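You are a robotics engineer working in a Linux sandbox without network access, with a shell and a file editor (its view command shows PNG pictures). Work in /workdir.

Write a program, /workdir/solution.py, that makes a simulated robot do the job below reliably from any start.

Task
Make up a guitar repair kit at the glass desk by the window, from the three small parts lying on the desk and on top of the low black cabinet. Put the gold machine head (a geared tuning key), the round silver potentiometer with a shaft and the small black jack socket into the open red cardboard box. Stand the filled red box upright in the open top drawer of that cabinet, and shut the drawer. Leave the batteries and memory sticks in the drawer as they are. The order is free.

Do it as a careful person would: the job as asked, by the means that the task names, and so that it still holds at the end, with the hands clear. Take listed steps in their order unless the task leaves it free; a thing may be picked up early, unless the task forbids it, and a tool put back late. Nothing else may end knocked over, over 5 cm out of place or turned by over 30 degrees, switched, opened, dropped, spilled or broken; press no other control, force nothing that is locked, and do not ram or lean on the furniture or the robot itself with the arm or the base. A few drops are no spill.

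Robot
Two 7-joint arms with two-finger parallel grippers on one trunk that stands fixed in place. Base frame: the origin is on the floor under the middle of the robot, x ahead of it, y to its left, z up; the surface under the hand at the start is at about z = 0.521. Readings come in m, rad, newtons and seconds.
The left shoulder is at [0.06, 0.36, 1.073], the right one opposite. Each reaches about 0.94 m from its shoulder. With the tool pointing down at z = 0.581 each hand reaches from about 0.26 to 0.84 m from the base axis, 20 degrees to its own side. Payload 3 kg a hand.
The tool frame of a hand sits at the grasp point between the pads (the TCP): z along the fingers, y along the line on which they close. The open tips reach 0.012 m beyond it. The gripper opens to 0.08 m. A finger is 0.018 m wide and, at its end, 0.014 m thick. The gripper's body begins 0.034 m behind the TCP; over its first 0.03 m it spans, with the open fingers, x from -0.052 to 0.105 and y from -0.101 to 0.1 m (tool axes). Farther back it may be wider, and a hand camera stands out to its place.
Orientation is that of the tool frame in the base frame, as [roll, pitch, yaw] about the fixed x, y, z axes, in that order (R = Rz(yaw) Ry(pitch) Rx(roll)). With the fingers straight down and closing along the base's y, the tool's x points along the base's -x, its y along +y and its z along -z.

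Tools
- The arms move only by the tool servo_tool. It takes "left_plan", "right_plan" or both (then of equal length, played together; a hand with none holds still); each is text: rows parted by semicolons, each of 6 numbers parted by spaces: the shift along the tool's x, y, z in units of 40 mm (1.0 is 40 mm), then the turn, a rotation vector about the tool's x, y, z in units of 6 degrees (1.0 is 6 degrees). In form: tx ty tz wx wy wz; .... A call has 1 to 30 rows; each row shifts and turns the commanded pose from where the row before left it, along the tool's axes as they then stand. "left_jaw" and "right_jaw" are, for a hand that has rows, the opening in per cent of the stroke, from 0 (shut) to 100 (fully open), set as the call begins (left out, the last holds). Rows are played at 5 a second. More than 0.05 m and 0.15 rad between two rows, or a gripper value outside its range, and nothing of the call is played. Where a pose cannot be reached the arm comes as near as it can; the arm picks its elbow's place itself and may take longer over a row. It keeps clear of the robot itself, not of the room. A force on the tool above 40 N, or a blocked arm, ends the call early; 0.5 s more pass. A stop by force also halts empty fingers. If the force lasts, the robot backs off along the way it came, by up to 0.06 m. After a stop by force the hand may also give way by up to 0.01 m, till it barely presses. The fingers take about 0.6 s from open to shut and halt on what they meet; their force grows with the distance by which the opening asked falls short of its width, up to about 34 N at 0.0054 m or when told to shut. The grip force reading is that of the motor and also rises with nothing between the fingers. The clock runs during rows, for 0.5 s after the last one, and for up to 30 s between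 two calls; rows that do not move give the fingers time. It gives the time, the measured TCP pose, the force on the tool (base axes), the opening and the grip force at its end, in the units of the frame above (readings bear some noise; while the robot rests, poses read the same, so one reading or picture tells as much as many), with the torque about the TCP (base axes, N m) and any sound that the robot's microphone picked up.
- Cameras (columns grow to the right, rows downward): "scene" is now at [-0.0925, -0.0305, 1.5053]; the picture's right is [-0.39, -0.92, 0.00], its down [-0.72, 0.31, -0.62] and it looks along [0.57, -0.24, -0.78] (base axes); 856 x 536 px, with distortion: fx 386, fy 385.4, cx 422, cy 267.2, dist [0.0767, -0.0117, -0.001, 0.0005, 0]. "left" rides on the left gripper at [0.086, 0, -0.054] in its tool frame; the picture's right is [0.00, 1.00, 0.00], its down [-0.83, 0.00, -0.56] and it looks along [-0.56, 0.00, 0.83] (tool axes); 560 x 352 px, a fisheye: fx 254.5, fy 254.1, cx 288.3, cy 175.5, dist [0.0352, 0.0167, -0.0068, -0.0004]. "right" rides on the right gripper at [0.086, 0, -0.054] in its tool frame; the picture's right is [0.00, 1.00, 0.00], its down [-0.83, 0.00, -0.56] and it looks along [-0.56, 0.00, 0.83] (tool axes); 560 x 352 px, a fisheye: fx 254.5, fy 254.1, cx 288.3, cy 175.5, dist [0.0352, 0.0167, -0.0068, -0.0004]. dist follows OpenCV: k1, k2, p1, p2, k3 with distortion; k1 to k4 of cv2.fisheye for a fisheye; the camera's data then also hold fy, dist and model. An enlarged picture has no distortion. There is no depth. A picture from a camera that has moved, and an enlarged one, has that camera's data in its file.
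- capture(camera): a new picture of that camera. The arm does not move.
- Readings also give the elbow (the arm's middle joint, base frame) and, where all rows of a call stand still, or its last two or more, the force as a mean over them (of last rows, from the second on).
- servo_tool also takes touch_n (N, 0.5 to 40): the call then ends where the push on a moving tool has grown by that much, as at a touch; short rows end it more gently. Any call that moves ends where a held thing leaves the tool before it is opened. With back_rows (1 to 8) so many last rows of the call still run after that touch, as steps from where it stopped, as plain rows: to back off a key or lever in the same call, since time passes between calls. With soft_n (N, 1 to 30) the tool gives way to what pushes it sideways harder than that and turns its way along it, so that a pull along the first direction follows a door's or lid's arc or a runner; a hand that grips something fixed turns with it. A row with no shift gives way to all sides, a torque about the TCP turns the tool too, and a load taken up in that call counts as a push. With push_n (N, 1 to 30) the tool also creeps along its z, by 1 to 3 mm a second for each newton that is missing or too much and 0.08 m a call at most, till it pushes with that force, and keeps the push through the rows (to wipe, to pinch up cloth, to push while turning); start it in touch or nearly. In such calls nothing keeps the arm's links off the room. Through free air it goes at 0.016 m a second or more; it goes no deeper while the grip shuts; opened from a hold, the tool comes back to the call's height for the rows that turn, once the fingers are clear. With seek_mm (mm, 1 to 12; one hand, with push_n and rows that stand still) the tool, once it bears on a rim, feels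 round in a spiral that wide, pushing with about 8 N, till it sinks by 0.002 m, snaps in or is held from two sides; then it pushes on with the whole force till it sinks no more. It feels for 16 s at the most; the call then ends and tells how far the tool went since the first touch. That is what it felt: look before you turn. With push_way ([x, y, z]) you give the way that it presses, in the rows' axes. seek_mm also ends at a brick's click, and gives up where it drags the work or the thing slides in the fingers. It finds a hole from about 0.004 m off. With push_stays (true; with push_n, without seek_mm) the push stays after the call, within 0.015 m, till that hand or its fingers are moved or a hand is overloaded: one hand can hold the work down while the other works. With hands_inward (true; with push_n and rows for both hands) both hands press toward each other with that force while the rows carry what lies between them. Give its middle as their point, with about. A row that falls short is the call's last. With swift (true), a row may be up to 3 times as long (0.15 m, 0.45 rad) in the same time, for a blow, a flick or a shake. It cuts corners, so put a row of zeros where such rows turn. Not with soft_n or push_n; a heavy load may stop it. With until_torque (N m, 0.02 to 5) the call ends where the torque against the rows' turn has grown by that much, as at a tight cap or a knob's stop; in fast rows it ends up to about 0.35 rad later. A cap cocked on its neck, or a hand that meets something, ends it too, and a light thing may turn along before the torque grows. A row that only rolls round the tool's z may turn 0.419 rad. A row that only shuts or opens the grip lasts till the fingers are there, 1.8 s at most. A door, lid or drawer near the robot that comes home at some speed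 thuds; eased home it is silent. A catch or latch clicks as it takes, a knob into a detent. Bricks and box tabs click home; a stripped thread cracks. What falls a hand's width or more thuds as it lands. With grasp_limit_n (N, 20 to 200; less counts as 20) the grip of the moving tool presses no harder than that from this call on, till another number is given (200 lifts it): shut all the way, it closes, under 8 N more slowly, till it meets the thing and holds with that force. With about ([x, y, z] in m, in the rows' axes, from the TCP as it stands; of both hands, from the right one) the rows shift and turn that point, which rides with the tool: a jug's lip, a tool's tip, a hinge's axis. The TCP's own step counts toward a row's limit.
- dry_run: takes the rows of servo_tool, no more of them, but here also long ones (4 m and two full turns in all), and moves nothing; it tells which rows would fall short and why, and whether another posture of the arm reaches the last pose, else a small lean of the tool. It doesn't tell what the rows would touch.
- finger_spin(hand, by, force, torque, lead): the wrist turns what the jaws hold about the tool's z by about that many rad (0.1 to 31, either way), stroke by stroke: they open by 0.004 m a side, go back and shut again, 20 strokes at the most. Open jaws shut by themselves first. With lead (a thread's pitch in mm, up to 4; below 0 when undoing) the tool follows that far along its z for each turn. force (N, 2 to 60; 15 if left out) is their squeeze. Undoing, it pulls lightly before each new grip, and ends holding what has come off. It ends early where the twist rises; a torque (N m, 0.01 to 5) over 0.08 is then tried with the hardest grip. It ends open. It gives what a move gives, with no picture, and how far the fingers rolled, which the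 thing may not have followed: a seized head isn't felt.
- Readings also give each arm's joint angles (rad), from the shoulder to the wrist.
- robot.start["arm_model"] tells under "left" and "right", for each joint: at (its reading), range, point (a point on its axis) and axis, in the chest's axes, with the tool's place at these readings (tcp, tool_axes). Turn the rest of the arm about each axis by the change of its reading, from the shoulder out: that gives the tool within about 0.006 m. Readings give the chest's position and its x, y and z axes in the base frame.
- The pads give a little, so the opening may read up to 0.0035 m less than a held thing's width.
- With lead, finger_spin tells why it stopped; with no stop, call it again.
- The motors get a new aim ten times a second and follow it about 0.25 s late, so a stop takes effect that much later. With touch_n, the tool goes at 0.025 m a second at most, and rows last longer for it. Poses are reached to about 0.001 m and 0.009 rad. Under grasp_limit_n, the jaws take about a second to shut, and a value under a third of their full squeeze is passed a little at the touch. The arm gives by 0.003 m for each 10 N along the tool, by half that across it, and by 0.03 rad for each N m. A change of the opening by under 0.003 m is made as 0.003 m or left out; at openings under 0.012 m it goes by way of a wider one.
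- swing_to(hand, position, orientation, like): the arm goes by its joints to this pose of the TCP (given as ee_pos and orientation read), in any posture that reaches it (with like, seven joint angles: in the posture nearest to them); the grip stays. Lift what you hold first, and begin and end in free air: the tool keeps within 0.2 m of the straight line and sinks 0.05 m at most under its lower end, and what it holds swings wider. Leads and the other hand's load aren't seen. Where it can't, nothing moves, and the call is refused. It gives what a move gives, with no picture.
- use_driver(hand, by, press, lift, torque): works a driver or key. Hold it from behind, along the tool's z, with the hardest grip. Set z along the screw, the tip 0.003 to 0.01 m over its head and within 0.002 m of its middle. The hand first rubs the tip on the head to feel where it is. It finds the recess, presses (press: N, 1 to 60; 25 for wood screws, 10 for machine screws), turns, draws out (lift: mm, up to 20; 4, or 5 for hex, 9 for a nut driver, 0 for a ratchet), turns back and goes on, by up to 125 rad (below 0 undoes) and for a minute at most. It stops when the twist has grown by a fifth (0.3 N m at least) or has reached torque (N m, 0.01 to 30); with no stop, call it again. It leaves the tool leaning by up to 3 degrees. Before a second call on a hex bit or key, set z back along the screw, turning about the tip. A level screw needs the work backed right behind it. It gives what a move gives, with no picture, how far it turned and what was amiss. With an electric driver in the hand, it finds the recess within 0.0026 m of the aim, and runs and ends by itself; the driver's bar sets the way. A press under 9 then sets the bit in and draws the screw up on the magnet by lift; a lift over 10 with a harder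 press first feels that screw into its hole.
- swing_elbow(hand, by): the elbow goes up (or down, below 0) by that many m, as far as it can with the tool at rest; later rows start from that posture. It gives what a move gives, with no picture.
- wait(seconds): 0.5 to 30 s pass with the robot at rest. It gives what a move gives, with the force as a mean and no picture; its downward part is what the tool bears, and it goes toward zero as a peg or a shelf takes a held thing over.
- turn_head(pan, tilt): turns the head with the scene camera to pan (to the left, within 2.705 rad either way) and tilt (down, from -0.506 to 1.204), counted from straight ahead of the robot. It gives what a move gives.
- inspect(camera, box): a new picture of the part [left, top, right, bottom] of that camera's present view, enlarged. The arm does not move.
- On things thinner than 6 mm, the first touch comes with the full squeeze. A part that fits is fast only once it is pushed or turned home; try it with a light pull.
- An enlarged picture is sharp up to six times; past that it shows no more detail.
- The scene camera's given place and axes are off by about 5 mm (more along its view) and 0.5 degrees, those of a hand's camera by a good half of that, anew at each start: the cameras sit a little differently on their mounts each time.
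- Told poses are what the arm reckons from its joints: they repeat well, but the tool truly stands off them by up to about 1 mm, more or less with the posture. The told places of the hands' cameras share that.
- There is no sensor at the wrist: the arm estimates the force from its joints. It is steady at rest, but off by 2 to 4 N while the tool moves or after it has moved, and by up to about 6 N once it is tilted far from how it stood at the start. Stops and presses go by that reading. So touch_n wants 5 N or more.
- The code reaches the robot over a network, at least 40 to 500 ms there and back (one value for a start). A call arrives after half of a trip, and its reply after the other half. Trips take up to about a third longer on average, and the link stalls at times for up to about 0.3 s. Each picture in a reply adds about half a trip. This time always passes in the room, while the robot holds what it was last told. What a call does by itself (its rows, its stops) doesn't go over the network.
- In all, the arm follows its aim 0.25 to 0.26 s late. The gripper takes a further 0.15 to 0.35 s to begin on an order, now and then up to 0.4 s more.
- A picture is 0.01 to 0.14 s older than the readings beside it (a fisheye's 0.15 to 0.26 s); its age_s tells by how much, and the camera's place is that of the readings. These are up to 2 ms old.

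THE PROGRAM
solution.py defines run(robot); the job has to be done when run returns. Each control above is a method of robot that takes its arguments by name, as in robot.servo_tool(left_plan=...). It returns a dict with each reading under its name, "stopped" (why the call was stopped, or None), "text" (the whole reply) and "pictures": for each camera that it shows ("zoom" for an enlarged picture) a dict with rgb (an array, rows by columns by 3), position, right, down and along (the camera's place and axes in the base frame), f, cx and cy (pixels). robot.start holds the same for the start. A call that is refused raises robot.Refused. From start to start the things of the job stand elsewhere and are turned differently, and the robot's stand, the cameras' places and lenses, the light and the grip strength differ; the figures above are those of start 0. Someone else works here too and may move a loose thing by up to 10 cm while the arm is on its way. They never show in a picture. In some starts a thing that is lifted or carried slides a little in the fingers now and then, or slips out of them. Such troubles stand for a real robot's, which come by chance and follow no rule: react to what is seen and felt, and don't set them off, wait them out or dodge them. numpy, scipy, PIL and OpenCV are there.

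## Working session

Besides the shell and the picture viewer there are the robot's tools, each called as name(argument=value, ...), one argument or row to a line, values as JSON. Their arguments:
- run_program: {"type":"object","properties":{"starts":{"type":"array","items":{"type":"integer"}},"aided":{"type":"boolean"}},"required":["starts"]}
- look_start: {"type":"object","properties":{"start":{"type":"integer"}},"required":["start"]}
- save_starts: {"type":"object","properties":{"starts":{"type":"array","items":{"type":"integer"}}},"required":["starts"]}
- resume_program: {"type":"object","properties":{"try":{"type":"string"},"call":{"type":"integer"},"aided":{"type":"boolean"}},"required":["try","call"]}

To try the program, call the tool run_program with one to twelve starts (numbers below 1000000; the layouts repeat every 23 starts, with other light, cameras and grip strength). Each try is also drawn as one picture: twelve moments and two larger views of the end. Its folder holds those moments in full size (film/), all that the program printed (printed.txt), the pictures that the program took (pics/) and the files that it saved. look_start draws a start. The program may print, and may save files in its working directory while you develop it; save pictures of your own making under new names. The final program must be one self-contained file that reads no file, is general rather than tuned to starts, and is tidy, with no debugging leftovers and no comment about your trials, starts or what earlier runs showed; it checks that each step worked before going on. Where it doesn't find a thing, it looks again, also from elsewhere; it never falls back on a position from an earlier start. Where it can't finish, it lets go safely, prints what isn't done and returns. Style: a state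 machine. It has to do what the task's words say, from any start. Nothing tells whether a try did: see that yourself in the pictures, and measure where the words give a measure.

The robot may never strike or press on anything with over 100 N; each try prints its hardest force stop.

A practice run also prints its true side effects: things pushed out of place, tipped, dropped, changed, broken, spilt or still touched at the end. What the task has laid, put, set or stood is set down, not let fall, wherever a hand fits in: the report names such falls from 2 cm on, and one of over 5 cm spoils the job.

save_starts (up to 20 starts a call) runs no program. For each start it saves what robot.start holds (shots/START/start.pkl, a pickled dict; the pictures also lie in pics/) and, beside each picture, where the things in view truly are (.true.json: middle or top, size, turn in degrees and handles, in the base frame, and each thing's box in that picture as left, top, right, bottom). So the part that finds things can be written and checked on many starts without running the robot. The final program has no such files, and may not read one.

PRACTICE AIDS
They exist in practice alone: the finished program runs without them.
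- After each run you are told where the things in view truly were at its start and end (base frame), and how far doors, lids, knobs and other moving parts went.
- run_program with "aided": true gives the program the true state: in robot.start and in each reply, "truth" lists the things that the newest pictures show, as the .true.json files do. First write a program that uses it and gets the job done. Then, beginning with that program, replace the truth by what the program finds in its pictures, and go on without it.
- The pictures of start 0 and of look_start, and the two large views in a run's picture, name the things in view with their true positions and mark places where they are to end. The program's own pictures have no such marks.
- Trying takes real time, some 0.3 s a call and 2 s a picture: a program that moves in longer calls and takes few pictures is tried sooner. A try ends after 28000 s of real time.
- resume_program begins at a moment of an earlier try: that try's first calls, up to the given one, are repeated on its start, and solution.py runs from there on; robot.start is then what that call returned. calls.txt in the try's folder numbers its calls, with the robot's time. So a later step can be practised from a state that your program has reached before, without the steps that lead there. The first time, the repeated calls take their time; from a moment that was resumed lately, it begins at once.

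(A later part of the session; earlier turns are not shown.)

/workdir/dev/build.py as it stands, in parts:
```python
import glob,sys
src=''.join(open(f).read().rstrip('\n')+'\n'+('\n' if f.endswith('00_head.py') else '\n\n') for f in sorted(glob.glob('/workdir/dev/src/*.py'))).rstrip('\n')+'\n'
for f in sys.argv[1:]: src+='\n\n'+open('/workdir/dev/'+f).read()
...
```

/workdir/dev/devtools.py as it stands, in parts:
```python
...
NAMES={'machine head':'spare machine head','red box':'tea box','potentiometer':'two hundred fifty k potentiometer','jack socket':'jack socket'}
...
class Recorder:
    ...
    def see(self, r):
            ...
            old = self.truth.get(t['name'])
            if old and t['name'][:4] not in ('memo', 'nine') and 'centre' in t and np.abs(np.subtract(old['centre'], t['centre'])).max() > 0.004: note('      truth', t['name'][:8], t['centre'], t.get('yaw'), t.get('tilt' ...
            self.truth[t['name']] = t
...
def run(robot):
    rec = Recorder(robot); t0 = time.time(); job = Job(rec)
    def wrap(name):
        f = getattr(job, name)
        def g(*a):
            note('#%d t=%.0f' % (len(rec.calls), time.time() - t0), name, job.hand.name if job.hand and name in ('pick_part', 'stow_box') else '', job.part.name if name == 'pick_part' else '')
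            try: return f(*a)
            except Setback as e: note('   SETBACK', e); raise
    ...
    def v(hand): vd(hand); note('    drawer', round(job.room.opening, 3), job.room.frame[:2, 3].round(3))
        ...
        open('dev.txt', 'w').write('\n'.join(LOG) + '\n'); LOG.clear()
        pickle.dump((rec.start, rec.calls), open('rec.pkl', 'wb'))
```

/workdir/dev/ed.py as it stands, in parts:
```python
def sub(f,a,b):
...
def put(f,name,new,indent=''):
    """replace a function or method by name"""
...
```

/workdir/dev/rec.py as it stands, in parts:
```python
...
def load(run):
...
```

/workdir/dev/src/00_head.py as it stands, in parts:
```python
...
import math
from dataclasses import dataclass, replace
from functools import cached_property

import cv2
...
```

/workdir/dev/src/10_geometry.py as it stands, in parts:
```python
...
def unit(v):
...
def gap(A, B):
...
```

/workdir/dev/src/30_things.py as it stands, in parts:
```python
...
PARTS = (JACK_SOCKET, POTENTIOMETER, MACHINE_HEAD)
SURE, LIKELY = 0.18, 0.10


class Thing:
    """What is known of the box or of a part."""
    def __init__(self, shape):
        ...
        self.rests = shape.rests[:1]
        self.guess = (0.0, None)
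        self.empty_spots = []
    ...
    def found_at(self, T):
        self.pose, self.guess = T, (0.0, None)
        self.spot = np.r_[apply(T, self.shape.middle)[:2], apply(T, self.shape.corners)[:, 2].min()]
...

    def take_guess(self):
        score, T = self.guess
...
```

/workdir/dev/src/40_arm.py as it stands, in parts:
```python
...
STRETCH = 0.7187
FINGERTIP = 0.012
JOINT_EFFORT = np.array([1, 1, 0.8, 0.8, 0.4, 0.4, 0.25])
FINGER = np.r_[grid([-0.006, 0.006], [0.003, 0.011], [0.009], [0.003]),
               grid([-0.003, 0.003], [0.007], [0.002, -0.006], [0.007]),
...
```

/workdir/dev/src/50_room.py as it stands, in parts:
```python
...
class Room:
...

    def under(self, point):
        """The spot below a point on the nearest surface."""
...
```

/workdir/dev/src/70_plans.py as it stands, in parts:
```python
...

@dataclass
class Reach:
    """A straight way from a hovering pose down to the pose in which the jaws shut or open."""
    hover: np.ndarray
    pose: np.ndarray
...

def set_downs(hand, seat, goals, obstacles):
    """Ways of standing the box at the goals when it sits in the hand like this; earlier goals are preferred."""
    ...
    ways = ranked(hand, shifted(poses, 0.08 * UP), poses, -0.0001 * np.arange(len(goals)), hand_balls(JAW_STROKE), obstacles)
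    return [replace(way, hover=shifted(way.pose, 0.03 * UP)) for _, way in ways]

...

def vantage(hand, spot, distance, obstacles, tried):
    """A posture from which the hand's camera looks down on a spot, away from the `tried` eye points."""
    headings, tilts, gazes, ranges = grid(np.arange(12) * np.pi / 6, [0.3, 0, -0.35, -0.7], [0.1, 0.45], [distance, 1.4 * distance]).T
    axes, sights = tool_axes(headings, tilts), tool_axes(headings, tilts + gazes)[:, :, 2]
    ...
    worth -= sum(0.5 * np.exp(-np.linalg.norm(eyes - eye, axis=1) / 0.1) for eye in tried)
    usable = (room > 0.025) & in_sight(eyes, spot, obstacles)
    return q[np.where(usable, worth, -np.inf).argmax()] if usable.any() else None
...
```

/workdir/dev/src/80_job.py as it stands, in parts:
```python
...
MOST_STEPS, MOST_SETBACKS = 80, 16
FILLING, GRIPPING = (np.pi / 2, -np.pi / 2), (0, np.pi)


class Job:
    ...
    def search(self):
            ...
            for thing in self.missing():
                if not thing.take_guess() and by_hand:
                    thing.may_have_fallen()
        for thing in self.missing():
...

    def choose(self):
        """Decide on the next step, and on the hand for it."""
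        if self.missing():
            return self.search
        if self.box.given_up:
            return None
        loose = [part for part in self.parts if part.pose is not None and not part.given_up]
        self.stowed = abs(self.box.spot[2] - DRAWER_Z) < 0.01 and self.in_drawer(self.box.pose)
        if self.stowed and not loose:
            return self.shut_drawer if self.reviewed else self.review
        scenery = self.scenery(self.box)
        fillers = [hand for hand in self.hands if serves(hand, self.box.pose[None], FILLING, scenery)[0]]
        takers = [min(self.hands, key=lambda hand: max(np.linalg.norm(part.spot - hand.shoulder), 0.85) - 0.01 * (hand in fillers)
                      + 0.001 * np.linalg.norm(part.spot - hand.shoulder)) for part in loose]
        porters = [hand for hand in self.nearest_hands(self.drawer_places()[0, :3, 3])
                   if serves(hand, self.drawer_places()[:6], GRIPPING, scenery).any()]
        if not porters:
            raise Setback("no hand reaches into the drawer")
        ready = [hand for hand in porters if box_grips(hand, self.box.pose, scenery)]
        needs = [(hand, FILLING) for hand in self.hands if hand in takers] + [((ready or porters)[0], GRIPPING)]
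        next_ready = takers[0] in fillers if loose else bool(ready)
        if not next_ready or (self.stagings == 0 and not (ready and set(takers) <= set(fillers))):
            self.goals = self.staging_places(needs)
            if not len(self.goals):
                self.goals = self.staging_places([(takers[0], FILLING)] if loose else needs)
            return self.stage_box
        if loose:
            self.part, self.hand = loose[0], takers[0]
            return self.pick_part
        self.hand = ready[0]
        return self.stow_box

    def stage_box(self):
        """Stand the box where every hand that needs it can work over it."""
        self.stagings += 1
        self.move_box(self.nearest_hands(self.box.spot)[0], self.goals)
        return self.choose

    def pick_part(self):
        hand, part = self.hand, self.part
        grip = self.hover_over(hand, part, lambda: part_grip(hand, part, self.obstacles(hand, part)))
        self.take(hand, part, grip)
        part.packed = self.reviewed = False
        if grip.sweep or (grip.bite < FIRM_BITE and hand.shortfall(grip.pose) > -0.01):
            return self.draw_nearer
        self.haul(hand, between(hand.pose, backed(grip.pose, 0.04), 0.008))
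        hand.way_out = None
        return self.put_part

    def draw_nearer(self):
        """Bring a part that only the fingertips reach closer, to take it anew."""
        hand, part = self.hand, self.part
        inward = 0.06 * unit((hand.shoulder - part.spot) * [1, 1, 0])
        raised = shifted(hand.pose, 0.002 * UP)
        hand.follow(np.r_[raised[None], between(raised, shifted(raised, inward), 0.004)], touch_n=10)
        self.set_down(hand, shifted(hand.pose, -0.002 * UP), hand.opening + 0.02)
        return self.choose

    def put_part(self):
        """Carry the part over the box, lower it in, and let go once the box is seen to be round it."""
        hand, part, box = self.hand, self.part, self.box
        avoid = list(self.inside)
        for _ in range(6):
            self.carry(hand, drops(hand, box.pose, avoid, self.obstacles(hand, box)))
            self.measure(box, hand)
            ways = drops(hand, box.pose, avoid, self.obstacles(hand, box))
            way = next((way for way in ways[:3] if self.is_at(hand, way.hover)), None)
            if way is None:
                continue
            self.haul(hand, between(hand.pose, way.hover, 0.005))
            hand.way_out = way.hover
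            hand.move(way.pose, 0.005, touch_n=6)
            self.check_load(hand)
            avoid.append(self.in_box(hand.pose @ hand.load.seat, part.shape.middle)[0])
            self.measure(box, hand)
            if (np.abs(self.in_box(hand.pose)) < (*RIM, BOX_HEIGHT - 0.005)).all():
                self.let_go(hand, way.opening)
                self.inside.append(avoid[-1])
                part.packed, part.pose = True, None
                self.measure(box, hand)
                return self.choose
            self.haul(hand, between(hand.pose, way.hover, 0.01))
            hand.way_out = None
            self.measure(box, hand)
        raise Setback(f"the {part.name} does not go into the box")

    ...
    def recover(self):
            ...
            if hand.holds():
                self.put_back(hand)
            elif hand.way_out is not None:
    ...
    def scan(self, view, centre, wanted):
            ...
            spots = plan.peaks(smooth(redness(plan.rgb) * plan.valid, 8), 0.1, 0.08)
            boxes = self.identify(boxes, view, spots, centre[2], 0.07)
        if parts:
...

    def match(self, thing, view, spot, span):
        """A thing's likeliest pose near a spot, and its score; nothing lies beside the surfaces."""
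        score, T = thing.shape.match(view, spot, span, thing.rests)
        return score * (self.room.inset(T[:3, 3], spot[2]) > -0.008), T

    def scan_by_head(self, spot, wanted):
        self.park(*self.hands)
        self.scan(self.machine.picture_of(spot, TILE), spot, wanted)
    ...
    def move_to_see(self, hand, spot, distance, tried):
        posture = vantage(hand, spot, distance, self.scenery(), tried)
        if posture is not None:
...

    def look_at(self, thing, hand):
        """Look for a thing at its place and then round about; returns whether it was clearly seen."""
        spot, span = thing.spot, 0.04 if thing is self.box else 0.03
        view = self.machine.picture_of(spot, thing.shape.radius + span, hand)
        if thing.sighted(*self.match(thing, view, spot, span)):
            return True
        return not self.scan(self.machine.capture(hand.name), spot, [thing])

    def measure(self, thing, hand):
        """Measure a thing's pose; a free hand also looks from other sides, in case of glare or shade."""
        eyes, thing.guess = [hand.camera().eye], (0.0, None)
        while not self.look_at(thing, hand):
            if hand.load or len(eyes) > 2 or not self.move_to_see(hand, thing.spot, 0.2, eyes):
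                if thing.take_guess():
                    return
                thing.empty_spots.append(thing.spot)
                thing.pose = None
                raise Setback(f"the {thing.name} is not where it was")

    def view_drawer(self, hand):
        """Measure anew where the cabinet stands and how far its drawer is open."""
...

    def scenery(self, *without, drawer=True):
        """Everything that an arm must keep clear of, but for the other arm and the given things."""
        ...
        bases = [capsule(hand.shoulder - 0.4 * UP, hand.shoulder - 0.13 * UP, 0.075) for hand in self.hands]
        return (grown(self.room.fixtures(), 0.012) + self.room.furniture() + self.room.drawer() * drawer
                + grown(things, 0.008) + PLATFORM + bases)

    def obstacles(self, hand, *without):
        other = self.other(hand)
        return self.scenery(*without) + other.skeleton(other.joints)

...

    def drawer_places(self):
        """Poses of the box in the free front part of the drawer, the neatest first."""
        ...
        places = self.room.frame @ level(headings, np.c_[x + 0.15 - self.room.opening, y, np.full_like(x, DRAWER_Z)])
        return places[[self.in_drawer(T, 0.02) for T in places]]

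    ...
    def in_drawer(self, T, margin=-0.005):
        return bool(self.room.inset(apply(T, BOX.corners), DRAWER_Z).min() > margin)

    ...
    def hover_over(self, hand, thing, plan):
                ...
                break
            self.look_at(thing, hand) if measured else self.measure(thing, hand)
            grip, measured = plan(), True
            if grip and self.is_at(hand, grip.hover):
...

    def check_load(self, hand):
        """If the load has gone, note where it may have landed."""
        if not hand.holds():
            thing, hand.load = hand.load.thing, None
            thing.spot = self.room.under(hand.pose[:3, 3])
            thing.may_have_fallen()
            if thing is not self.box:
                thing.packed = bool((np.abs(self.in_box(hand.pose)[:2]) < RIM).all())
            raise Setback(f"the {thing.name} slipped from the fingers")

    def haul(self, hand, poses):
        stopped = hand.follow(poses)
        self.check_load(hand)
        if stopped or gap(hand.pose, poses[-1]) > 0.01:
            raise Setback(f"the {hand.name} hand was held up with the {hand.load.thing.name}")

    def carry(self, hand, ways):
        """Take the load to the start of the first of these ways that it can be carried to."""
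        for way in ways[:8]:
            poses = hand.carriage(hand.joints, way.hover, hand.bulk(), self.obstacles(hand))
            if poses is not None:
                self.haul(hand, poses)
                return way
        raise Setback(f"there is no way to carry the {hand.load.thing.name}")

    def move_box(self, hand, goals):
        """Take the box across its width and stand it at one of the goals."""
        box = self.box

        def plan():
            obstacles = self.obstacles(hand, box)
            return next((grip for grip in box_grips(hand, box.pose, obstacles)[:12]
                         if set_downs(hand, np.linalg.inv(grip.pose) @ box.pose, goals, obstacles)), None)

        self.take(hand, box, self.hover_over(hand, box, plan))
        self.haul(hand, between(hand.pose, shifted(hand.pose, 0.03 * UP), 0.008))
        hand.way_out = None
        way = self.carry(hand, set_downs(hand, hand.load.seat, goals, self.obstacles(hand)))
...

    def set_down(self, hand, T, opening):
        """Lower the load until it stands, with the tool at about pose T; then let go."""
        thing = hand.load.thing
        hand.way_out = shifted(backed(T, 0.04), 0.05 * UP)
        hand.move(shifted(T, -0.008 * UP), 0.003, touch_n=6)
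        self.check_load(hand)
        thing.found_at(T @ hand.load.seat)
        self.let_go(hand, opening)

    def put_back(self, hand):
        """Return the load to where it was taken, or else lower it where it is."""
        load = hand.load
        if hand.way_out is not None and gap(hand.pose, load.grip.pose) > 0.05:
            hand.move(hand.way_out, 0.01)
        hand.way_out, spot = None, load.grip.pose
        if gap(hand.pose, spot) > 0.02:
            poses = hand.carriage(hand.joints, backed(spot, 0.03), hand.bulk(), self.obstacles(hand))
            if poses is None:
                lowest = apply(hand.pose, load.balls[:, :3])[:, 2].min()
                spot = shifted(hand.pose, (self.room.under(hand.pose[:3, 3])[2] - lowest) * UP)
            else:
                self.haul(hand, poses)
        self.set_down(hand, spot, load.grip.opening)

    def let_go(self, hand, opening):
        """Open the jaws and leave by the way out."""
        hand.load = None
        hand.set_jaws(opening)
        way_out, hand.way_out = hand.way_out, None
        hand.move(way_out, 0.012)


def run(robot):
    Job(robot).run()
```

```bash
cd /workdir/dev; export OMP_NUM_THREADS=1 OPENBLAS_NUM_THREADS=1; python - <<'E'
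s=open('devtools.py').read()
s=s.replace("t['name'][:4] not in ('memo', 'nine')","(t['name'] in NAMES.values() or 'drawer' in t['name'])")
s=s.replace("    def wrap(name):","    snaps = []\n    def wrap(name):").replace("            try: return f(*a)","            snaps.append((len(rec.calls), name, job.room and dict(vars(job.room)), [(t.pose, t.packed) for t in (job.box, *job.parts)]))\n            try: return f(*a)").replace("pickle.dump((rec.start, rec.calls), open('rec.pkl', 'wb'))","pickle.dump((rec.start, rec.calls), open('rec.pkl', 'wb')); pickle.dump(snaps, open('snaps.pkl', 'wb'))")
open('devtools.py','w').write(s)
E
cat > replay.py <<'E'
"""replay a run with its own solution.py up to call n; gives the state in terms of the present source"""
from rec import *
class Stop(BaseException): pass
def state(run,n):
    start,calls=load(run); f='/workdir/dev/state_%s_%d.pkl'%(run,n)
    if not os.path.exists(f):
        src=open('/workdir/runs/%s/solution.py'%run).read().split('# ---- development only')[0]; g={'__name__':'__main__'}; exec(src,g)
        class R:
            Refused=RuntimeError; k=0
            def __getattr__(s,name):
                def call(**kw):
                    if s.k>=n: raise Stop
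                    s.k+=1; assert calls[s.k-1][0]==name,(s.k,name,calls[s.k-1][0])
                    if isinstance(calls[s.k-1][2],str): raise RuntimeError
                    return calls[s.k-1][2]
                return call
        r=R(); r.start=start; old=g['Job'](r)
        try: old.run()
        except Stop: pass
        pickle.dump((dict(vars(old.room)),[(t.pose,t.packed) for t in (old.box,*old.parts)],{k:v for k,v in old.machine.now.items() if k!='pictures'}),open(f,'wb'))
    room,things,now=pickle.load(open(f,'rb'))
    class Q: Refused=RuntimeError
    q=Q(); q.start=start; job=Job(q); job.room=Room.__new__(Room); vars(job.room).update(room); job.machine.now=now
    for t,(T,p) in zip((job.box,*job.parts),things):
        t.packed=p
        if T is not None: t.found_at(T)
    return job
def why(job,h,g,obs):
    q=h.solve(g.pose[None],g.posture)[0][0]; out=[]
    for name,qq in (('hover',g.posture),('grip',q)):
        B=h.balls(qq,hand_balls(g.opening))
        for j,o in enumerate(obs):
            c=clearance(B[:,None],[o])
            if c.min()<.004: out.append((name,j,round(float(c.min()),3),int(c.argmin()),job.room.local(B[c.argmin(),:3]).round(3).tolist()))
    return f'tilt {np.arccos(min(1,-g.pose[2,2])):.2f} bite {g.bite*1e3:.1f} sweep {g.sweep} short {h.shortfall(g.pose):.3f}',out
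E
cat > t25.py <<'E'
from replay import *
run,n,k=sys.argv[1],int(sys.argv[2]),int(sys.argv[3])
job=state(run,n); p=job.parts[k]; h=job.nearest_hands(p.spot)[0]; obs=job.obstacles(h,p)
print(run,job.room.frame[:2,3].round(3),np.degrees(heading_of(job.room.frame[:,0])).round(1),p.spot.round(3),job.box.spot.round(3))
for name,o in (('none',[]),('nobox',job.obstacles(h,p,job.box)),('shrunk',grown(obs[:13],-.008)+obs[13:])):
    g=part_grip(h,p,o); print(name,g and why(job,h,g,obs))
print('box grips',len(box_grips(h,job.box.pose,job.obstacles(h,job.box))))
E
(python t25.py 010_start5 75 2 > o0.txt 2>&1; python t25.py 010_start16 64 2 >> o0.txt 2>&1) & python t25.py 010_start19 73 1 > o1.txt 2>&1; wait; grep -v "no grip" o0.txt o1.txt | cut -c1-400
```

```text
o0.txt:010_start5 [ 0.658 -0.486] -0.1 [ 0.891 -0.652  0.69 ] [ 0.562 -0.047  0.75 ]
o0.txt:none ('tilt 0.70 bite 6.8 sweep 0 short -0.000', [('grip', 6, 0.003, 60, [0.256, -0.077, 0.766]), ('grip', 9, -0.024, 76, [0.165, -0.239, 0.766])])
o0.txt:nobox None
o0.txt:shrunk ('tilt 0.80 bite 6.8 sweep 0.013 short -0.003', [('grip', 6, -0.005, 77, [0.246, -0.086, 0.771]), ('grip', 9, -0.003, 76, [0.132, -0.218, 0.762])])
o0.txt:box grips 140
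o0.txt:010_start16 [0.779 0.161] 45.0 [0.962 0.229 0.69 ] [0.531 0.32  0.75 ]
o0.txt:none None
o0.txt:nobox None
o0.txt:shrunk None
o0.txt:box grips 135
o1.txt:010_start19 [ 0.812 -0.231] 0.4 [0.965 0.354 0.75 ] [0.738 0.299 0.75 ]
o1.txt:none ('tilt 1.10 bite 5.6 sweep -0.013 short -0.001', [('hover', 22, -0.015, 11, [-0.154, 0.505, 0.83]), ('grip', 13, -0.008, 11, [-0.086, 0.562, 0.802]), ('grip', 22, -0.086, 11, [-0.086, 0.562, 0.802])])
o1.txt:nobox ('tilt 0.90 bite 4.1 sweep -0.013 short -0.001', [('hover', 22, -0.004, 11, [-0.141, 0.502, 0.878]), ('grip', 22, -0.074, 11, [-0.074, 0.525, 0.822])])
o1.txt:shrunk None
o1.txt:box grips 140
```

```bash
cd /workdir/runs; grep -v "old mixe\|egg shak\|drum\|match red" 010_start18/dev.txt | cut -c1-140 | awk '/does not go into/{n++} n>=2' | head -64
```

```text
   SETBACK the potentiometer does not go into the box
#209 t=581 recover  
      truth two hund [0.6, 0.052, 0.814] -82.0 0 
      truth two hund [0.6, 0.052, 0.779] -82.0 0 
   #211 servo_tool stopped in row 16 (left hand): the force on the tool changed by as much as was asked; the  [] [0.6025, 0.0533, 0.7955] 0.
      truth tea box [0.609, 0.053, 0.789] -4.0 0 
      truth two hund [0.59, 0.053, 0.768] -82.0 0 
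      truth jack soc [0.625, 0.053, 0.761] 177.0 0 
#213 t=593 stage_box  
    #225 take left red box [0.608 0.051 0.801] sweep 0 tilt 0.00 bite 10.0 width 64.0 got 64.3 short -0.174
      truth tea box [0.608, 0.052, 0.818] -4.0 0 
      truth two hund [0.589, 0.052, 0.797] -82.0 0 
      truth jack soc [0.624, 0.052, 0.79] 178.0 0 
      truth tea box [0.653, -0.056, 0.82] 30.0 0 
      truth two hund [0.637, -0.067, 0.799] -48.0 0 
      truth jack soc [0.666, -0.047, 0.792] -149.0 0 
      truth tea box [0.653, -0.055, 0.789] 30.0 0 
      truth two hund [0.637, -0.066, 0.768] -48.0 0 
      truth jack soc [0.665, -0.046, 0.761] -148.0 0 
   #228 servo_tool stopped in row 13 (left hand): the force on the tool changed by as much as was asked; the  [] [0.6522, -0.0563, 0.8016] 0
#232 t=630 pick_part left potentiometer
    #237 match potenti 0.06 span 0.03 [0.609 0.088 0.759] up -0.59 err [-28. 154.  -9.] 40
    #238 match potenti 0.11 span 0.028 [0.516 0.007 0.761] up -0.42 err [-121.   73.   -7.] -48
    #238 match potenti 0.11 span 0.028 [0.643 0.096 0.759] up -0.59 err [  6. 162.  -9.] -49
    #238 match potenti 0.11 span 0.028 [0.681 0.13  0.765] up -1.00 err [ 44. 196.  -3.] 41
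    #242 match potenti 0.05 span 0.03 [0.698 0.113 0.76 ] up -0.65 err [ 61. 179.  -8.] 78
    #243 match potenti 0.09 span 0.028 [ 0.712 -0.013  0.766] up 0.56 err [75. 53. -2.] -13
    #243 match potenti 0.11 span 0.028 [0.497 0.194 0.761] up 0.00 err [-140.  260.   -7.] 58
    #243 match potenti 0.09 span 0.028 [0.516 0.141 0.763] up 0.00 err [-121.  207.   -5.] 71
    #247 take left potenti [0.681 0.128 0.78 ] sweep 0 tilt 0.00 bite 7.0 width 22.2 got 55.5 short -0.138
   SETBACK the fingers missed the potentiometer
#247 t=710 recover  
#249 t=713 search  
    #258 match potenti 0.10 span 0.028 [ 0.586 -0.004  0.759] up -0.59 err [-51.  62.  -9.] -29
    #261 match potenti 0.10 span 0.028 [0.632 0.337 0.76 ] up -0.65 err [ -5. 403.  -8.] -29
    #261 match potenti 0.09 span 0.028 [0.516 0.166 0.76 ] up -0.65 err [-121.  232.   -8.] -55
    #261 match potenti 0.10 span 0.028 [0.632 0.337 0.76 ] up -0.65 err [ -5. 403.  -8.] -28
    #264 match potenti 0.09 span 0.028 [0.597 0.591 0.761] up 0.00 err [-40. 657.  -7.] 87
#274 t=824 pick_part left potentiometer
    #280 match potenti 0.11 span 0.03 [0.62  0.347 0.76 ] up -0.65 err [-17. 413.  -8.] -45
    #281 match potenti 0.13 span 0.028 [0.596 0.399 0.76 ] up -0.65 err [-41. 465.  -8.] 42
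    #281 match potenti 0.14 span 0.028 [0.543 0.414 0.763] up 0.00 err [-94. 480.  -5.] -44
    #281 match potenti 0.10 span 0.028 [0.62  0.344 0.76 ] up -0.65 err [-17. 410.  -8.] 4
    #285 match potenti 0.09 span 0.03 [0.526 0.426 0.764] up 0.00 err [-111.  492.   -4.] -42
    #286 match potenti 0.12 span 0.028 [0.544 0.481 0.759] up -0.42 err [-93. 547.  -9.] -57
    #290 take left potenti [0.543 0.413 0.766] sweep 0 tilt 0.00 bite 7.0 width 29.1 got 55.9 short -0.309
   SETBACK the fingers missed the potentiometer
#290 t=906 recover  
#292 t=909 search  
    #296 match potenti 0.10 span 0.028 [0.633 0.347 0.759] up -0.42 err [ -4. 413.  -9.] 20
    #296 match potenti 0.11 span 0.028 [0.68  0.296 0.765] up -1.00 err [ 43. 362.  -3.] -28
    #302 match potenti 0.09 span 0.028 [0.516 0.166 0.76 ] up -0.65 err [-121.  232.   -8.] -55
    #304 match potenti 0.11 span 0.028 [0.513 0.132 0.76 ] up -0.65 err [-124.  198.   -8.] -66
#312 t=1018 pick_part left potentiometer
    #318 match potenti 0.06 span 0.03 [0.543 0.481 0.76 ] up -0.65 err [-94. 547.  -8.] 42
    #319 match potenti 0.19 span 0.028 [0.546 0.581 0.766] up 0.56 err [-91. 647.  -2.] 45
    #324 match potenti 0.08 span 0.03 [0.546 0.575 0.765] up -1.00 err [-91. 641.  -3.] -68
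    #325 match potenti 0.14 span 0.028 [0.535 0.718 0.761] up 0.00 err [-102.  784.   -7.] -40
    #325 match potenti 0.09 span 0.028 [0.673 0.496 0.759] up -0.42 err [ 36. 562.  -9.] -66
    #325 match potenti 0.09 span 0.028 [0.648 0.486 0.76 ] up -0.65 err [ 11. 552.  -8.] 79
    #329 take left potenti [0.546 0.576 0.767] sweep 0 tilt 0.50 bite 7.0 width 22.6 got 55.7 short -0.210
   SETBACK the fingers missed the potentiometer
#329 t=1078 recover  
#331 t=1081 search  
```

```bash
cd /workdir/dev; python - <<'E'
from ed import *
A='40_arm.py'; P='70_plans.py'; J='80_job.py'; T='30_things.py'; R='50_room.py'
meth(A,'carriage','''
    def carriage(self, q, line, in_hand, obstacles):
        """Tool poses that take a load from posture q along a line, lifted just clear of what is under it; or None."""
        start, goal = self.forward(q), line[-1]
        heights = min(start[2, 3], goal[2, 3]) + np.arange(0, 0.3, 0.006)
        trials = shifted(line[:, None], (heights - line[:, 2, 3:])[..., None] * UP)
        room = np.minimum(clearance(carried(trials, in_hand), obstacles), CARRY_GAP)
        least = ndimage.maximum_filter1d(heights[(room - 0.02 * heights).argmax(1)], 3)
        least = np.r_[start[2, 3], least, goal[2, 3]]
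        arch = np.minimum(np.maximum.accumulate(least), np.maximum.accumulate(least[::-1])[::-1])
        stops = np.r_[start[None], line, goal[None]]
        stops[1:-1, 2, 3] = arch[1:-1]
        poses = np.vstack([between(A, B, 0.022, 0.11) for A, B in zip(stops, stops[1:])])
        path = self.track(poses, q)
        if path is None:
            return None
        room = clearance(self.balls(path, in_hand), obstacles)
        return poses if room.min() > min(0.002, room[0] - 0.002, room[-1] - 0.002) else None
''')
sub(A,"FINGERTIP = 0.012\n","FINGERTIP = 0.012\nCARRY_GAP = 0.014\n")
sub(R,'''    def under(self, point):''','''    def lanes(self, start, goal):
        """Straight and bowed lines of poses from start to goal, first those that keep best over the surfaces."""
        line = between(start, goal, 0.018, 0.1)
        aside = np.sin(np.pi * np.arange(1, len(line) + 1) / len(line))[:, None] * unit(np.cross((goal - start)[:3, 3], UP))
        lines = [shifted(line, bow * min(gap(start, goal), 0.4) * aside) for bow in (0, 0.12, -0.12, 0.25, -0.25, 0.4, -0.4)]

        def risk(poses):
            points = poses[:, :3, 3]
            inset = np.max([self.inset(points, z) for _, z in self.surfaces()], 0)
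            return np.linalg.norm(np.diff(points, axis=0), axis=1) @ (1 + 4 * np.exp(-inset[1:] / 0.04))

        return sorted(lines, key=risk)

    def under(self, point):''')
put(P,'serves','''
def serves(hand, boxes, approaches, obstacles):
    """For many poses of the box: whether the hand comes down on it in one of these ways, with reach to spare."""
    spare = shifted(boxes, 0.02 * unit((boxes[:, :3, 3] - hand.shoulder) * [1, 1, 0]))
    ways = approaches[:, None] @ pose(p=[[0, 0, -0.09], [0, 0, 0]])
    served = (hand.shortfall(spare[:, None] @ approaches) < 0).ravel()
    served[served] = hand.workable((boxes[:, None, None] @ ways).reshape(-1, 2, 4, 4)[served], hand_balls(0.03), obstacles)[1] > 0.002
    return served.reshape(len(boxes), len(approaches)).any(1)


def intrusion(hand, part, boxes):
    """How far the box, at each of many poses, stands in the way of the arm that reaches for a part."""
    way = hand.shoulder - part.spot
    far = np.linalg.norm(way) > 0.88
    lane = capsule(part.spot + 0.04 * UP, part.spot + 0.04 * UP + 0.4 * far * unit(way), 0.15 if far else 0.06)
    return np.maximum(0, -clearance(carried(boxes, np.insert(BOX.points[::8], 3, 0, axis=1)), [lane]))
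''')
sub(P,"\n\n@dataclass\nclass Reach:","""
FILLING = pose(tool_axes(np.array([np.pi / 2, -np.pi / 2])), 0.05 * UP)
GRIPPING = pose(tool_axes(*grid([0, np.pi], [0, 0.4, -0.4]).T), 0.06 * UP)


@dataclass
class Reach:""")
sub(P,"grid(np.arange(12) * np.pi / 6, [0.3, 0, -0.35, -0.7], [0.1, 0.45], [distance, 1.4 * distance]).T","grid(np.arange(12) * np.pi / 6, [0.3, 0, -0.35, -0.7, -1.1], [0.1, 0.45],\n                                          [distance, 1.4 * distance]).T")
sub(P,"in_sight(eyes, spot, obstacles)","in_sight(eyes, spot + 0.01 * UP, obstacles)")
sub(P,'''def vantage(hand, spot, distance, obstacles, tried):''','''def vantage(hand, spot, distance, obstacles, screens, tried):''')
sub(P,"in_sight(eyes, spot + 0.01 * UP, obstacles)","in_sight(eyes, spot + 0.01 * UP, screens)")
sub(J,"FILLING, GRIPPING = (np.pi / 2, -np.pi / 2), (0, np.pi)\n","")
sub(J,"posture = vantage(hand, spot, distance, self.scenery(), tried)","""there = [thing for thing in (self.box, *self.parts) if thing.pose is not None and np.linalg.norm(thing.spot - spot) < 0.02]
        posture = vantage(hand, spot, distance, self.scenery(), self.scenery(*there), tried)""")
meth(J,'choose','''
    def choose(self):
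        """Decide on the next step, and on the hand for it."""
        box = self.box
        if self.missing():
            return self.search
        if box.given_up:
            return None
        loose = [part for part in self.parts if part.pose is not None and not part.given_up]
        self.stowed = self.in_drawer(box.pose)
        if self.stowed and not loose:
            return self.shut_drawer if self.reviewed else self.review
        scenery, places = self.scenery(box), self.drawer_places()
        porters = [hand for hand in self.nearest_hands(self.room.frame[:3, 3]) if serves(hand, places[:6], GRIPPING, scenery).any()]
        if not porters:
            raise Setback("no hand reaches into the drawer")
        ready = [hand for hand in porters if self.box_grip(hand, places, scenery)]
        fillers = [hand for hand in self.hands if serves(hand, box.pose[None], FILLING, scenery)[0]]
        porter = (ready or porters)[0]
        tasks = sorted(((part, self.taker(part, fillers)) for part in loose),
                       key=lambda task: (len(task[0].failed_grips) // 2, task[1] is porter))
        if not tasks or (ready and not self.stowed and porter not in fillers and all(hand is porter for _, hand in tasks)):
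            self.hand = porter
            return self.stow_box if ready else self.restage([(porter, GRIPPING)], tasks)
        self.part, self.hand = tasks[0]
        needs = [(self.hand, FILLING), (porter, GRIPPING), (tasks[-1][1], FILLING)]
        if self.hand not in fillers:
            return self.restage(needs, tasks)
        in_the_way = intrusion(self.hand, self.part, box.pose[None])[0] > 0.02
        if (not ready and self.stagings == 0) or (in_the_way and self.stagings <= len(self.part.failed_grips)):
            return self.restage(needs, tasks, otherwise=self.pick_part)
        return self.pick_part

    def restage(self, needs, tasks, otherwise=None):
        """Pick places for the box that serve as many of the needs as can be, and the hand that takes it there."""
        self.stagings += 1
        scenery = self.scenery(self.box)
        handover = [[(needs[0][0], GRIPPING)]] * (otherwise is None)
        for wanted in [needs[:n] for n in range(len(needs), 0, -1)] + handover:
            goals = self.staging_places(wanted, tasks)
            for hand in self.nearest_hands(self.box.spot):
                if len(goals) and self.box_grip(hand, goals, scenery):
                    self.hand, self.goals = hand, goals
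                    return self.stage_box
        if otherwise is None:
            (tasks[0][0] if tasks else self.box).given_up = True
            raise Setback("there is no place for the box that the hands can work at")
        return otherwise
''')
meth(J,'stage_box','''
    def stage_box(self):
        """Stand the box where the hands that need it can work over it."""
        self.move_box(self.hand, self.goals)
        return self.choose
''')
meth(J,'pick_part','''
    def pick_part(self):
        hand, part = self.hand, self.part

        def plan():
            grips = (part_grip(hand, part, self.obstacles(hand, part, margin=margin)) for margin in (0.012, 0.004))
            return next(filter(None, grips), None)

        grip = self.hover_over(hand, part, plan)
        self.take(hand, part, grip)
        part.packed = self.reviewed = False
        return self.draw_nearer if grip.sweep or (grip.bite < FIRM_BITE and hand.shortfall(grip.pose) > -0.01) else self.put_part
''')
meth(J,'draw_nearer','''
    def draw_nearer(self):
        """Bring a part that only the fingertips reach closer, to take it anew."""
        hand, part = self.hand, self.part
        slews, lengths = grid([0, 0.4, -0.4, 0.8, -0.8], [0.07, 0.04]).T
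        shifts = lengths[:, None] * (turn(UP, slews) @ unit((hand.shoulder - part.spot) * [1, 1, 0]))
        raised = shifted(hand.pose, 0.003 * UP)
        goals = shifted(raised, shifts)
        q, reached = hand.solve(goals, hand.joints)
        room = clearance(hand.balls(q, PALM), self.obstacles(hand, margin=0.004))
        usable = reached & (room > 0) & (self.room.inset(part.spot + shifts, part.spot[2]) > 0.04)
        if not usable.any():
            return self.put_part
        goal = goals[np.where(usable, np.minimum(room, 0.04) + lengths * np.cos(slews), -1).argmax()]
        hand.follow(np.r_[raised[None], between(raised, goal, 0.004)], touch_n=10)
        self.set_down(hand, shifted(hand.pose, -0.003 * UP), hand.opening + 0.02)
        return self.choose
''')
meth(J,'put_part','''
    def put_part(self):
        """Carry the part over the box, lower it in and let go."""
        hand, part, box = self.hand, self.part, self.box
        self.lift(hand)
        avoid = list(self.inside)
        for _ in range(6):
            self.carry(hand, drops(hand, box.pose, avoid, self.obstacles(hand, box)))
            self.measure(box, hand)
            ways = drops(hand, box.pose, avoid, self.obstacles(hand, box))
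            way = next((way for way in ways[:3] if self.is_at(hand, way.hover)), None)
            if way is None:
                continue
            self.haul(hand, between(hand.pose, way.hover, 0.005))
            hand.way_out = way.hover
            hand.move(way.pose, 0.005, touch_n=6)
            self.check_load(hand)
            avoid.append(self.in_box(hand.pose @ hand.load.seat, part.shape.middle)[0])
            if self.in_box(hand.pose)[2] < BOX_HEIGHT - 0.005:
                self.let_go(hand, way.opening)
                self.inside.append(avoid[-1])
                self.measure(box, hand)
                return self.choose
            self.haul(hand, between(hand.pose, way.hover, 0.01))
            hand.way_out = None
        raise Setback(f"the {part.name} does not go into the box")
''')
meth(J,'scan','''
    def sightings(self, wanted, view, centre):
        """Matches (score, pose, thing) for the wanted things in a view of the surface round `centre`, the best first."""
        parts, leads = [thing for thing in wanted if thing is not self.box], []
        if self.box in wanted:
            plan = Plan(view, centre + 0.04 * UP, TILE, 0.003)
            leads.append(([self.box], plan.peaks(smooth(redness(plan.rgb) * plan.valid, 8), 0.1, 0.08), 0.07))
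        if parts:
            plan = Plan(view, centre + 0.008 * UP, TILE, 0.0008)
            leads.append((parts, plan.peaks(plan.clutter(), 0.04, 0.1), 0.028))
        found = []
        for things, spots, span in leads:
            spots[:, 2] = centre[2]
            seen = in_sight(view.eye, spots + 0.008 * UP, self.scenery(*wanted))
            for spot in spots[seen & (self.room.inset(spots, centre[2]) > -span / 3)][:5]:
                found.append(max((self.match(thing, view, spot, span) for thing in things), key=score_of))
        return sorted(found, key=score_of, reverse=True)

    def scan(self, view, centre, wanted):
        """Take the clear sightings of the wanted things, and keep the best of the doubtful ones."""
        for sighting in self.sightings(wanted, view, centre):
            thing = sighting.thing
            if thing.pose is None and sighting.score > SURE:
                thing.found_at(sighting.pose)
            elif thing.pose is None and sighting.score > (thing.guess.score if thing.guess else LIKELY):
                thing.guess = sighting
''')
meth(J,'identify','')
meth(J,'match','''
    def match(self, thing, view, spot, span):
        """A thing's likeliest pose near a spot; it does not lie beside the surfaces, and hardly where it was not."""
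        score, T = thing.shape.match(view, spot, span, thing.rests)
        refuted = any(np.linalg.norm((T[:3, 3] - empty)[:2]) < 0.03 for empty in thing.empty_spots)
        return Sighting(score * (0.7 if refuted else 1) * (self.room.inset(T[:3, 3], spot[2]) > -0.008), T, thing)
''')
meth(J,'look_at','''
    def look_at(self, thing, hand):
        """The best match for a thing at its place, or else a clear one round about."""
        spot, span = thing.spot, 0.04 if thing is self.box else 0.03
        here = self.match(thing, self.machine.picture_of(spot, thing.shape.radius + span, hand), spot, span)
        if here.score > SURE:
            return here
        return next((other for other in self.sightings([thing], self.machine.capture(hand.name), spot) if other.score > SURE), here)
''')
meth(J,'measure','''
    def measure(self, thing, hand):
        """Measure a thing's pose; a free hand also looks from other sides, in case of glare or shade."""
        eyes, best = [hand.camera().eye], self.look_at(thing, hand)
        while best.score <= SURE and not hand.load and len(eyes) < 3 and self.move_to_see(hand, thing.spot, 0.2, eyes):
            best = max(best, self.look_at(thing, hand), key=score_of)
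        if best.score < (LIKELY if thing is self.box else (LIKELY + SURE) / 2):
            thing.empty_spots.append(thing.spot)
            thing.pose = None
            raise Setback(f"the {thing.name} is not where it was")
        thing.found_at(best.pose)
''')
sub(J,"""            self.look_at(thing, hand) if measured else self.measure(thing, hand)
""","""            if not measured:
                self.measure(thing, hand)
            elif (sighting := self.look_at(thing, hand)).score > SURE:
                thing.found_at(sighting.pose)
""")
sub(J,"""                if not thing.take_guess() and by_hand:
                    thing.may_have_fallen()""","""                if thing.guess:
                    thing.found_at(thing.guess.pose)
                elif by_hand:
                    thing.may_have_fallen()""")
sub(J,"""    def scenery(self, *without, drawer=True):""","""    def scenery(self, *without, drawer=True, margin=0.012):""")
sub(J,"""        return (grown(self.room.fixtures(), 0.012) + self.room.furniture() + self.room.drawer() * drawer
                + grown(things, 0.008) + PLATFORM + bases)""","""        return (grown(self.room.fixtures(), margin) + self.room.furniture() + self.room.drawer() * drawer
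                + grown(things, 0.6 * margin) + PLATFORM + bases)""")
sub(J,"""    def obstacles(self, hand, *without):
        other = self.other(hand)
        return self.scenery(*without) + other""","""    def obstacles(self, hand, *without, **options):
        other = self.other(hand)
        return self.scenery(*without, **options) + other""")
sub(J,"""    def drawer_places(self):""","""    def taker(self, part, fillers):
        \"\"\"The hand for a part: one that reaches both it and the box with ease, or else the nearer one.\"\"\"
        easy = [hand for hand in self.nearest_hands(part.spot) if hand in fillers and np.linalg.norm(part.spot - hand.shoulder) < 0.85]
        return easy[0] if easy and not part.failed_grips else self.nearest_hands(part.spot)[0]

    def box_grip(self, hand, goals, obstacles):
        \"\"\"The best grip on the box with which the hand can also stand it at one of the goals.\"\"\"
        grips = box_grips(hand, self.box.pose, obstacles)
        return next((grip for grip in grips[:6] + grips[6::12]
                     if set_downs(hand, np.linalg.inv(grip.pose) @ self.box.pose, goals, obstacles)), None)

    def drawer_places(self):""")
sub(J,"""        return places[[self.in_drawer(T, 0.02) for T in places]]""","""        return places[[self.in_drawer(T, 0.02) for T in places]]""")
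sub(J,"""        return bool(self.room.inset(apply(T, BOX.corners), DRAWER_Z).min() > margin)""","""        return bool(abs(T[2, 3] - DRAWER_Z) < 0.01 and self.room.inset(apply(T, BOX.corners), DRAWER_Z).min() > margin)""")
meth(J,'staging_places','''
    def staging_places(self, needs, tasks):
        """Free poses for the box on the desk that serve all these needs, the easiest for the hands first."""
        x, y, headings = grid(np.arange(-0.07, 0.2, 0.03), np.arange(0.29, 0.9, 0.04), np.arange(6) * np.pi / 6).T
        places = self.room.frame @ level(headings, np.c_[x, y, np.full_like(x, DESK_Z)])
        others = self.room.fixtures() + [part.obstacle() for part in self.parts if part.pose is not None]
        outline = apply(places, BOX.points[::8])
        free = (self.room.inset(outline, DESK_Z).min(1) > 0.02) & (clearance(np.insert(outline, 3, 0, axis=2), others) > 0.05)
        for hand, approaches in needs:
            free &= (hand.shortfall(places[:, None] @ approaches) < -0.015).any(1)
        places = places[free]
        strain = np.max([np.linalg.norm(places[:, :3, 3] - hand.shoulder, axis=1) for hand, _ in needs], 0)
        cost = np.maximum(strain, 0.68) + 0.1 * np.linalg.norm(places[:, :3, 3] - self.box.spot, axis=1)
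        places = places[np.argsort(cost + sum(2 * intrusion(hand, part, places) for part, hand in tasks))[:30]]
        for hand, approaches in needs:
            places = places[serves(hand, places, approaches, self.scenery(self.box))]
        return np.stack([places, places @ level(np.pi, [0, 0, 0])], 1).reshape(-1, 4, 4)
''')
meth(J,'check_load','''
    def check_load(self, hand):
        """If the load has gone, note where it may have landed."""
        if not hand.holds():
            thing = hand.load.thing
            self.note_release(hand)
            thing.may_have_fallen()
            raise Setback(f"the {thing.name} slipped from the fingers")

    def note_release(self, hand):
        """A load that leaves the hand comes to lie under it, which may be inside the box."""
        thing, T, hand.load = hand.load.thing, hand.pose @ hand.load.seat, None
        thing.found_at(T)
        thing.spot = self.room.under(thing.spot)
        if thing is not self.box and self.box.pose is not None and (np.abs(self.in_box(T, thing.shape.middle)[:2]) < RIM).all():
            thing.packed = True
            thing.may_have_fallen()

    def lift(self, hand):
        self.haul(hand, between(hand.pose, shifted(hand.pose, CARRY_GAP * UP), 0.005))
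        hand.way_out = None
''')
meth(J,'carry','''
    def carry(self, hand, ways):
        """Take the load, low over the surfaces, to the start of the first of these ways that it can be carried to."""
        for way in ways[:8]:
            for line in self.room.lanes(hand.pose, way.hover):
                poses = hand.carriage(hand.joints, line, hand.bulk(), self.obstacles(hand))
                if poses is not None:
                    self.haul(hand, poses)
                    return way
        raise Setback(f"there is no way to carry the {hand.load.thing.name}")
''')
meth(J,'move_box','''
    def move_box(self, hand, goals):
        """Take the box across its width and stand it at one of the goals."""
        box = self.box
        self.take(hand, box, self.hover_over(hand, box, lambda: self.box_grip(hand, goals, self.obstacles(hand, box))))
        self.lift(hand)
        way = self.carry(hand, set_downs(hand, hand.load.seat, goals, self.obstacles(hand)))
        self.set_down(hand, way.pose, JAW_STROKE)
        self.measure(box, hand)
        if self.in_drawer(box.pose):
            self.view_drawer(hand)
''')
meth(J,'set_down','''
    def set_down(self, hand, T, opening):
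        """Lower the load until it stands, with the tool at about pose T; then let go."""
        thing = hand.load.thing
        hand.way_out = shifted(backed(T, 0.04), 0.05 * UP)
        hand.move(shifted(T, -0.008 * UP), 0.003, touch_n=6)
        self.check_load(hand)
        self.let_go(hand, opening)
        if thing.pose is not None:
            thing.found_at(shifted(thing.pose, (thing.spot[2] - apply(thing.pose, thing.shape.corners)[:, 2].min()) * UP))
''')
meth(J,'put_back','''
    def put_back(self, hand):
        """Return the load to where it was taken, or else lower it where it is."""
        load = hand.load
        if hand.way_out is not None and gap(hand.pose, load.grip.pose) > 0.05:
            hand.move(hand.way_out, 0.01)
        hand.way_out, T = None, load.grip.pose
        try:
            if gap(hand.pose, T) > 0.02:
                self.carry(hand, [replace(load.grip, hover=shifted(T, CARRY_GAP * UP))])
        except Setback:
            self.check_load(hand)
            lowest = apply(hand.pose, load.balls[:, :3])[:, 2].min()
            T = shifted(hand.pose, (self.room.under(hand.pose[:3, 3])[2] - lowest) * UP)
        self.set_down(hand, T, load.grip.opening)
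''')
meth(J,'let_go','''
    def let_go(self, hand, opening):
        """Open the jaws and leave by the way out."""
        if hand.load:
            self.note_release(hand)
        hand.set_jaws(opening)
        way_out, hand.way_out = hand.way_out, None
        hand.move(way_out, 0.012)
''')
sub(J,'''        if not hand.holds():
            thing = hand.load.thing
''','''        if hand.load and not hand.holds():
            thing = hand.load.thing
''')
sub(J,"""        except Setback:
            self.check_load(hand)
""","""        except Setback:
            if not hand.load:
                return
""")
meth(T,'sighted',''); meth(T,'take_guess','')
sub(T,"self.guess = (0.0, None)","self.guess = None"); sub(T,"self.pose, self.guess = T, (0.0, None)","self.pose, self.guess = T, None")
sub(T,"SURE, LIKELY = 0.18, 0.10\n",'SURE, LIKELY = 0.18, 0.10\nSighting = namedtuple("Sighting", "score pose thing")\nscore_of = attrgetter("score")\n')
sub('00_head.py',"from dataclasses import dataclass, replace\nfrom functools import cached_property\n","from collections import namedtuple\nfrom dataclasses import dataclass, replace\nfrom functools import cached_property\nfrom operator import attrgetter\n")
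sub(J,"""        if thing.pose is not None:
            thing.found_at(shifted(thing.pose, (thing.spot[2] - apply(thing.pose, thing.shape.corners)[:, 2].min()) * UP))
""","")
sub(J,"""        thing = hand.load.thing
        hand.way_out = shifted(backed""","""        hand.way_out = shifted(backed""")
sub(J,"""        thing.found_at(T)
        thing.spot = self.room.under(thing.spot)
""","""        lowest = apply(T, thing.shape.corners)[:, 2].min()
        thing.found_at(shifted(T, (self.room.under(T[:3, 3])[2] - lowest) * UP))
""")
sub(P,"hover=shifted(way.pose, 0.03 * UP)","hover=shifted(way.pose, 0.02 * UP)")
E
grep -n "^def\|^class" src/80_job.py | head; python - <<'E'
import pickle
s=pickle.load(open('/workdir/shots/0/start.pkl','rb')); print([k for k in s]); print({k:(v if k!='rgb' else v.shape) for k,v in s['pictures']['left'].items()}.keys())
E
cat t12.py | head -24
```

```text
6:class Job:
525:def run(robot):
['stopped', 'text', 'clock', 'left_ee_pos', 'left_orientation', 'left_contact_force', 'left_torque', 'left_grip_width', 'left_grip_force', 'left_joint angles', 'left_elbow', 'right_ee_pos', 'right_orientation', 'right_contact_force', 'right_torque', 'right_grip_width', 'right_grip_force', 'right_joint angles', 'right_elbow', 'chest position', 'chest axes', 'head pan, tilt', 'pictures', 'arm_model']
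dict_keys(['position', 'right', 'down', 'along', 'f', 'cx', 'cy', 'fy', 'dist', 'model', 'age_s', 'rgb'])
from lib import *
os.chdir('..'); from summ import truth
def room(i):
    t=truth(i)['vcab']; return level(np.radians(t['yaw']+90),t['top'][:2]+[0])@pose(p=[.084,0,0])
def start_views(i):
    s=pickle.load(open(f'shots/{i}/start.pkl','rb'))
    balls=np.vstack([Arm(h,s).balls(np.array(s[h+'_joint angles']),hand_balls(.08)) for h in ('left','right')])
    return s,[View(p).mask(balls) for p in s['pictures'].values()]
if __name__=='__main__':
  for i in range(23):
    s,views=start_views(i); t=time.time(); r=Room(views); E=np.linalg.inv(room(i))@r.frame
    print(i,round(r.lead,2),(E[:2,3]*1000).round(),round(np.degrees(heading_of(E[:,0])),2),round(r.opening,3),round(time.time()-t,1),[round(v.valid.mean(),2) for v in views],flush=True)
```

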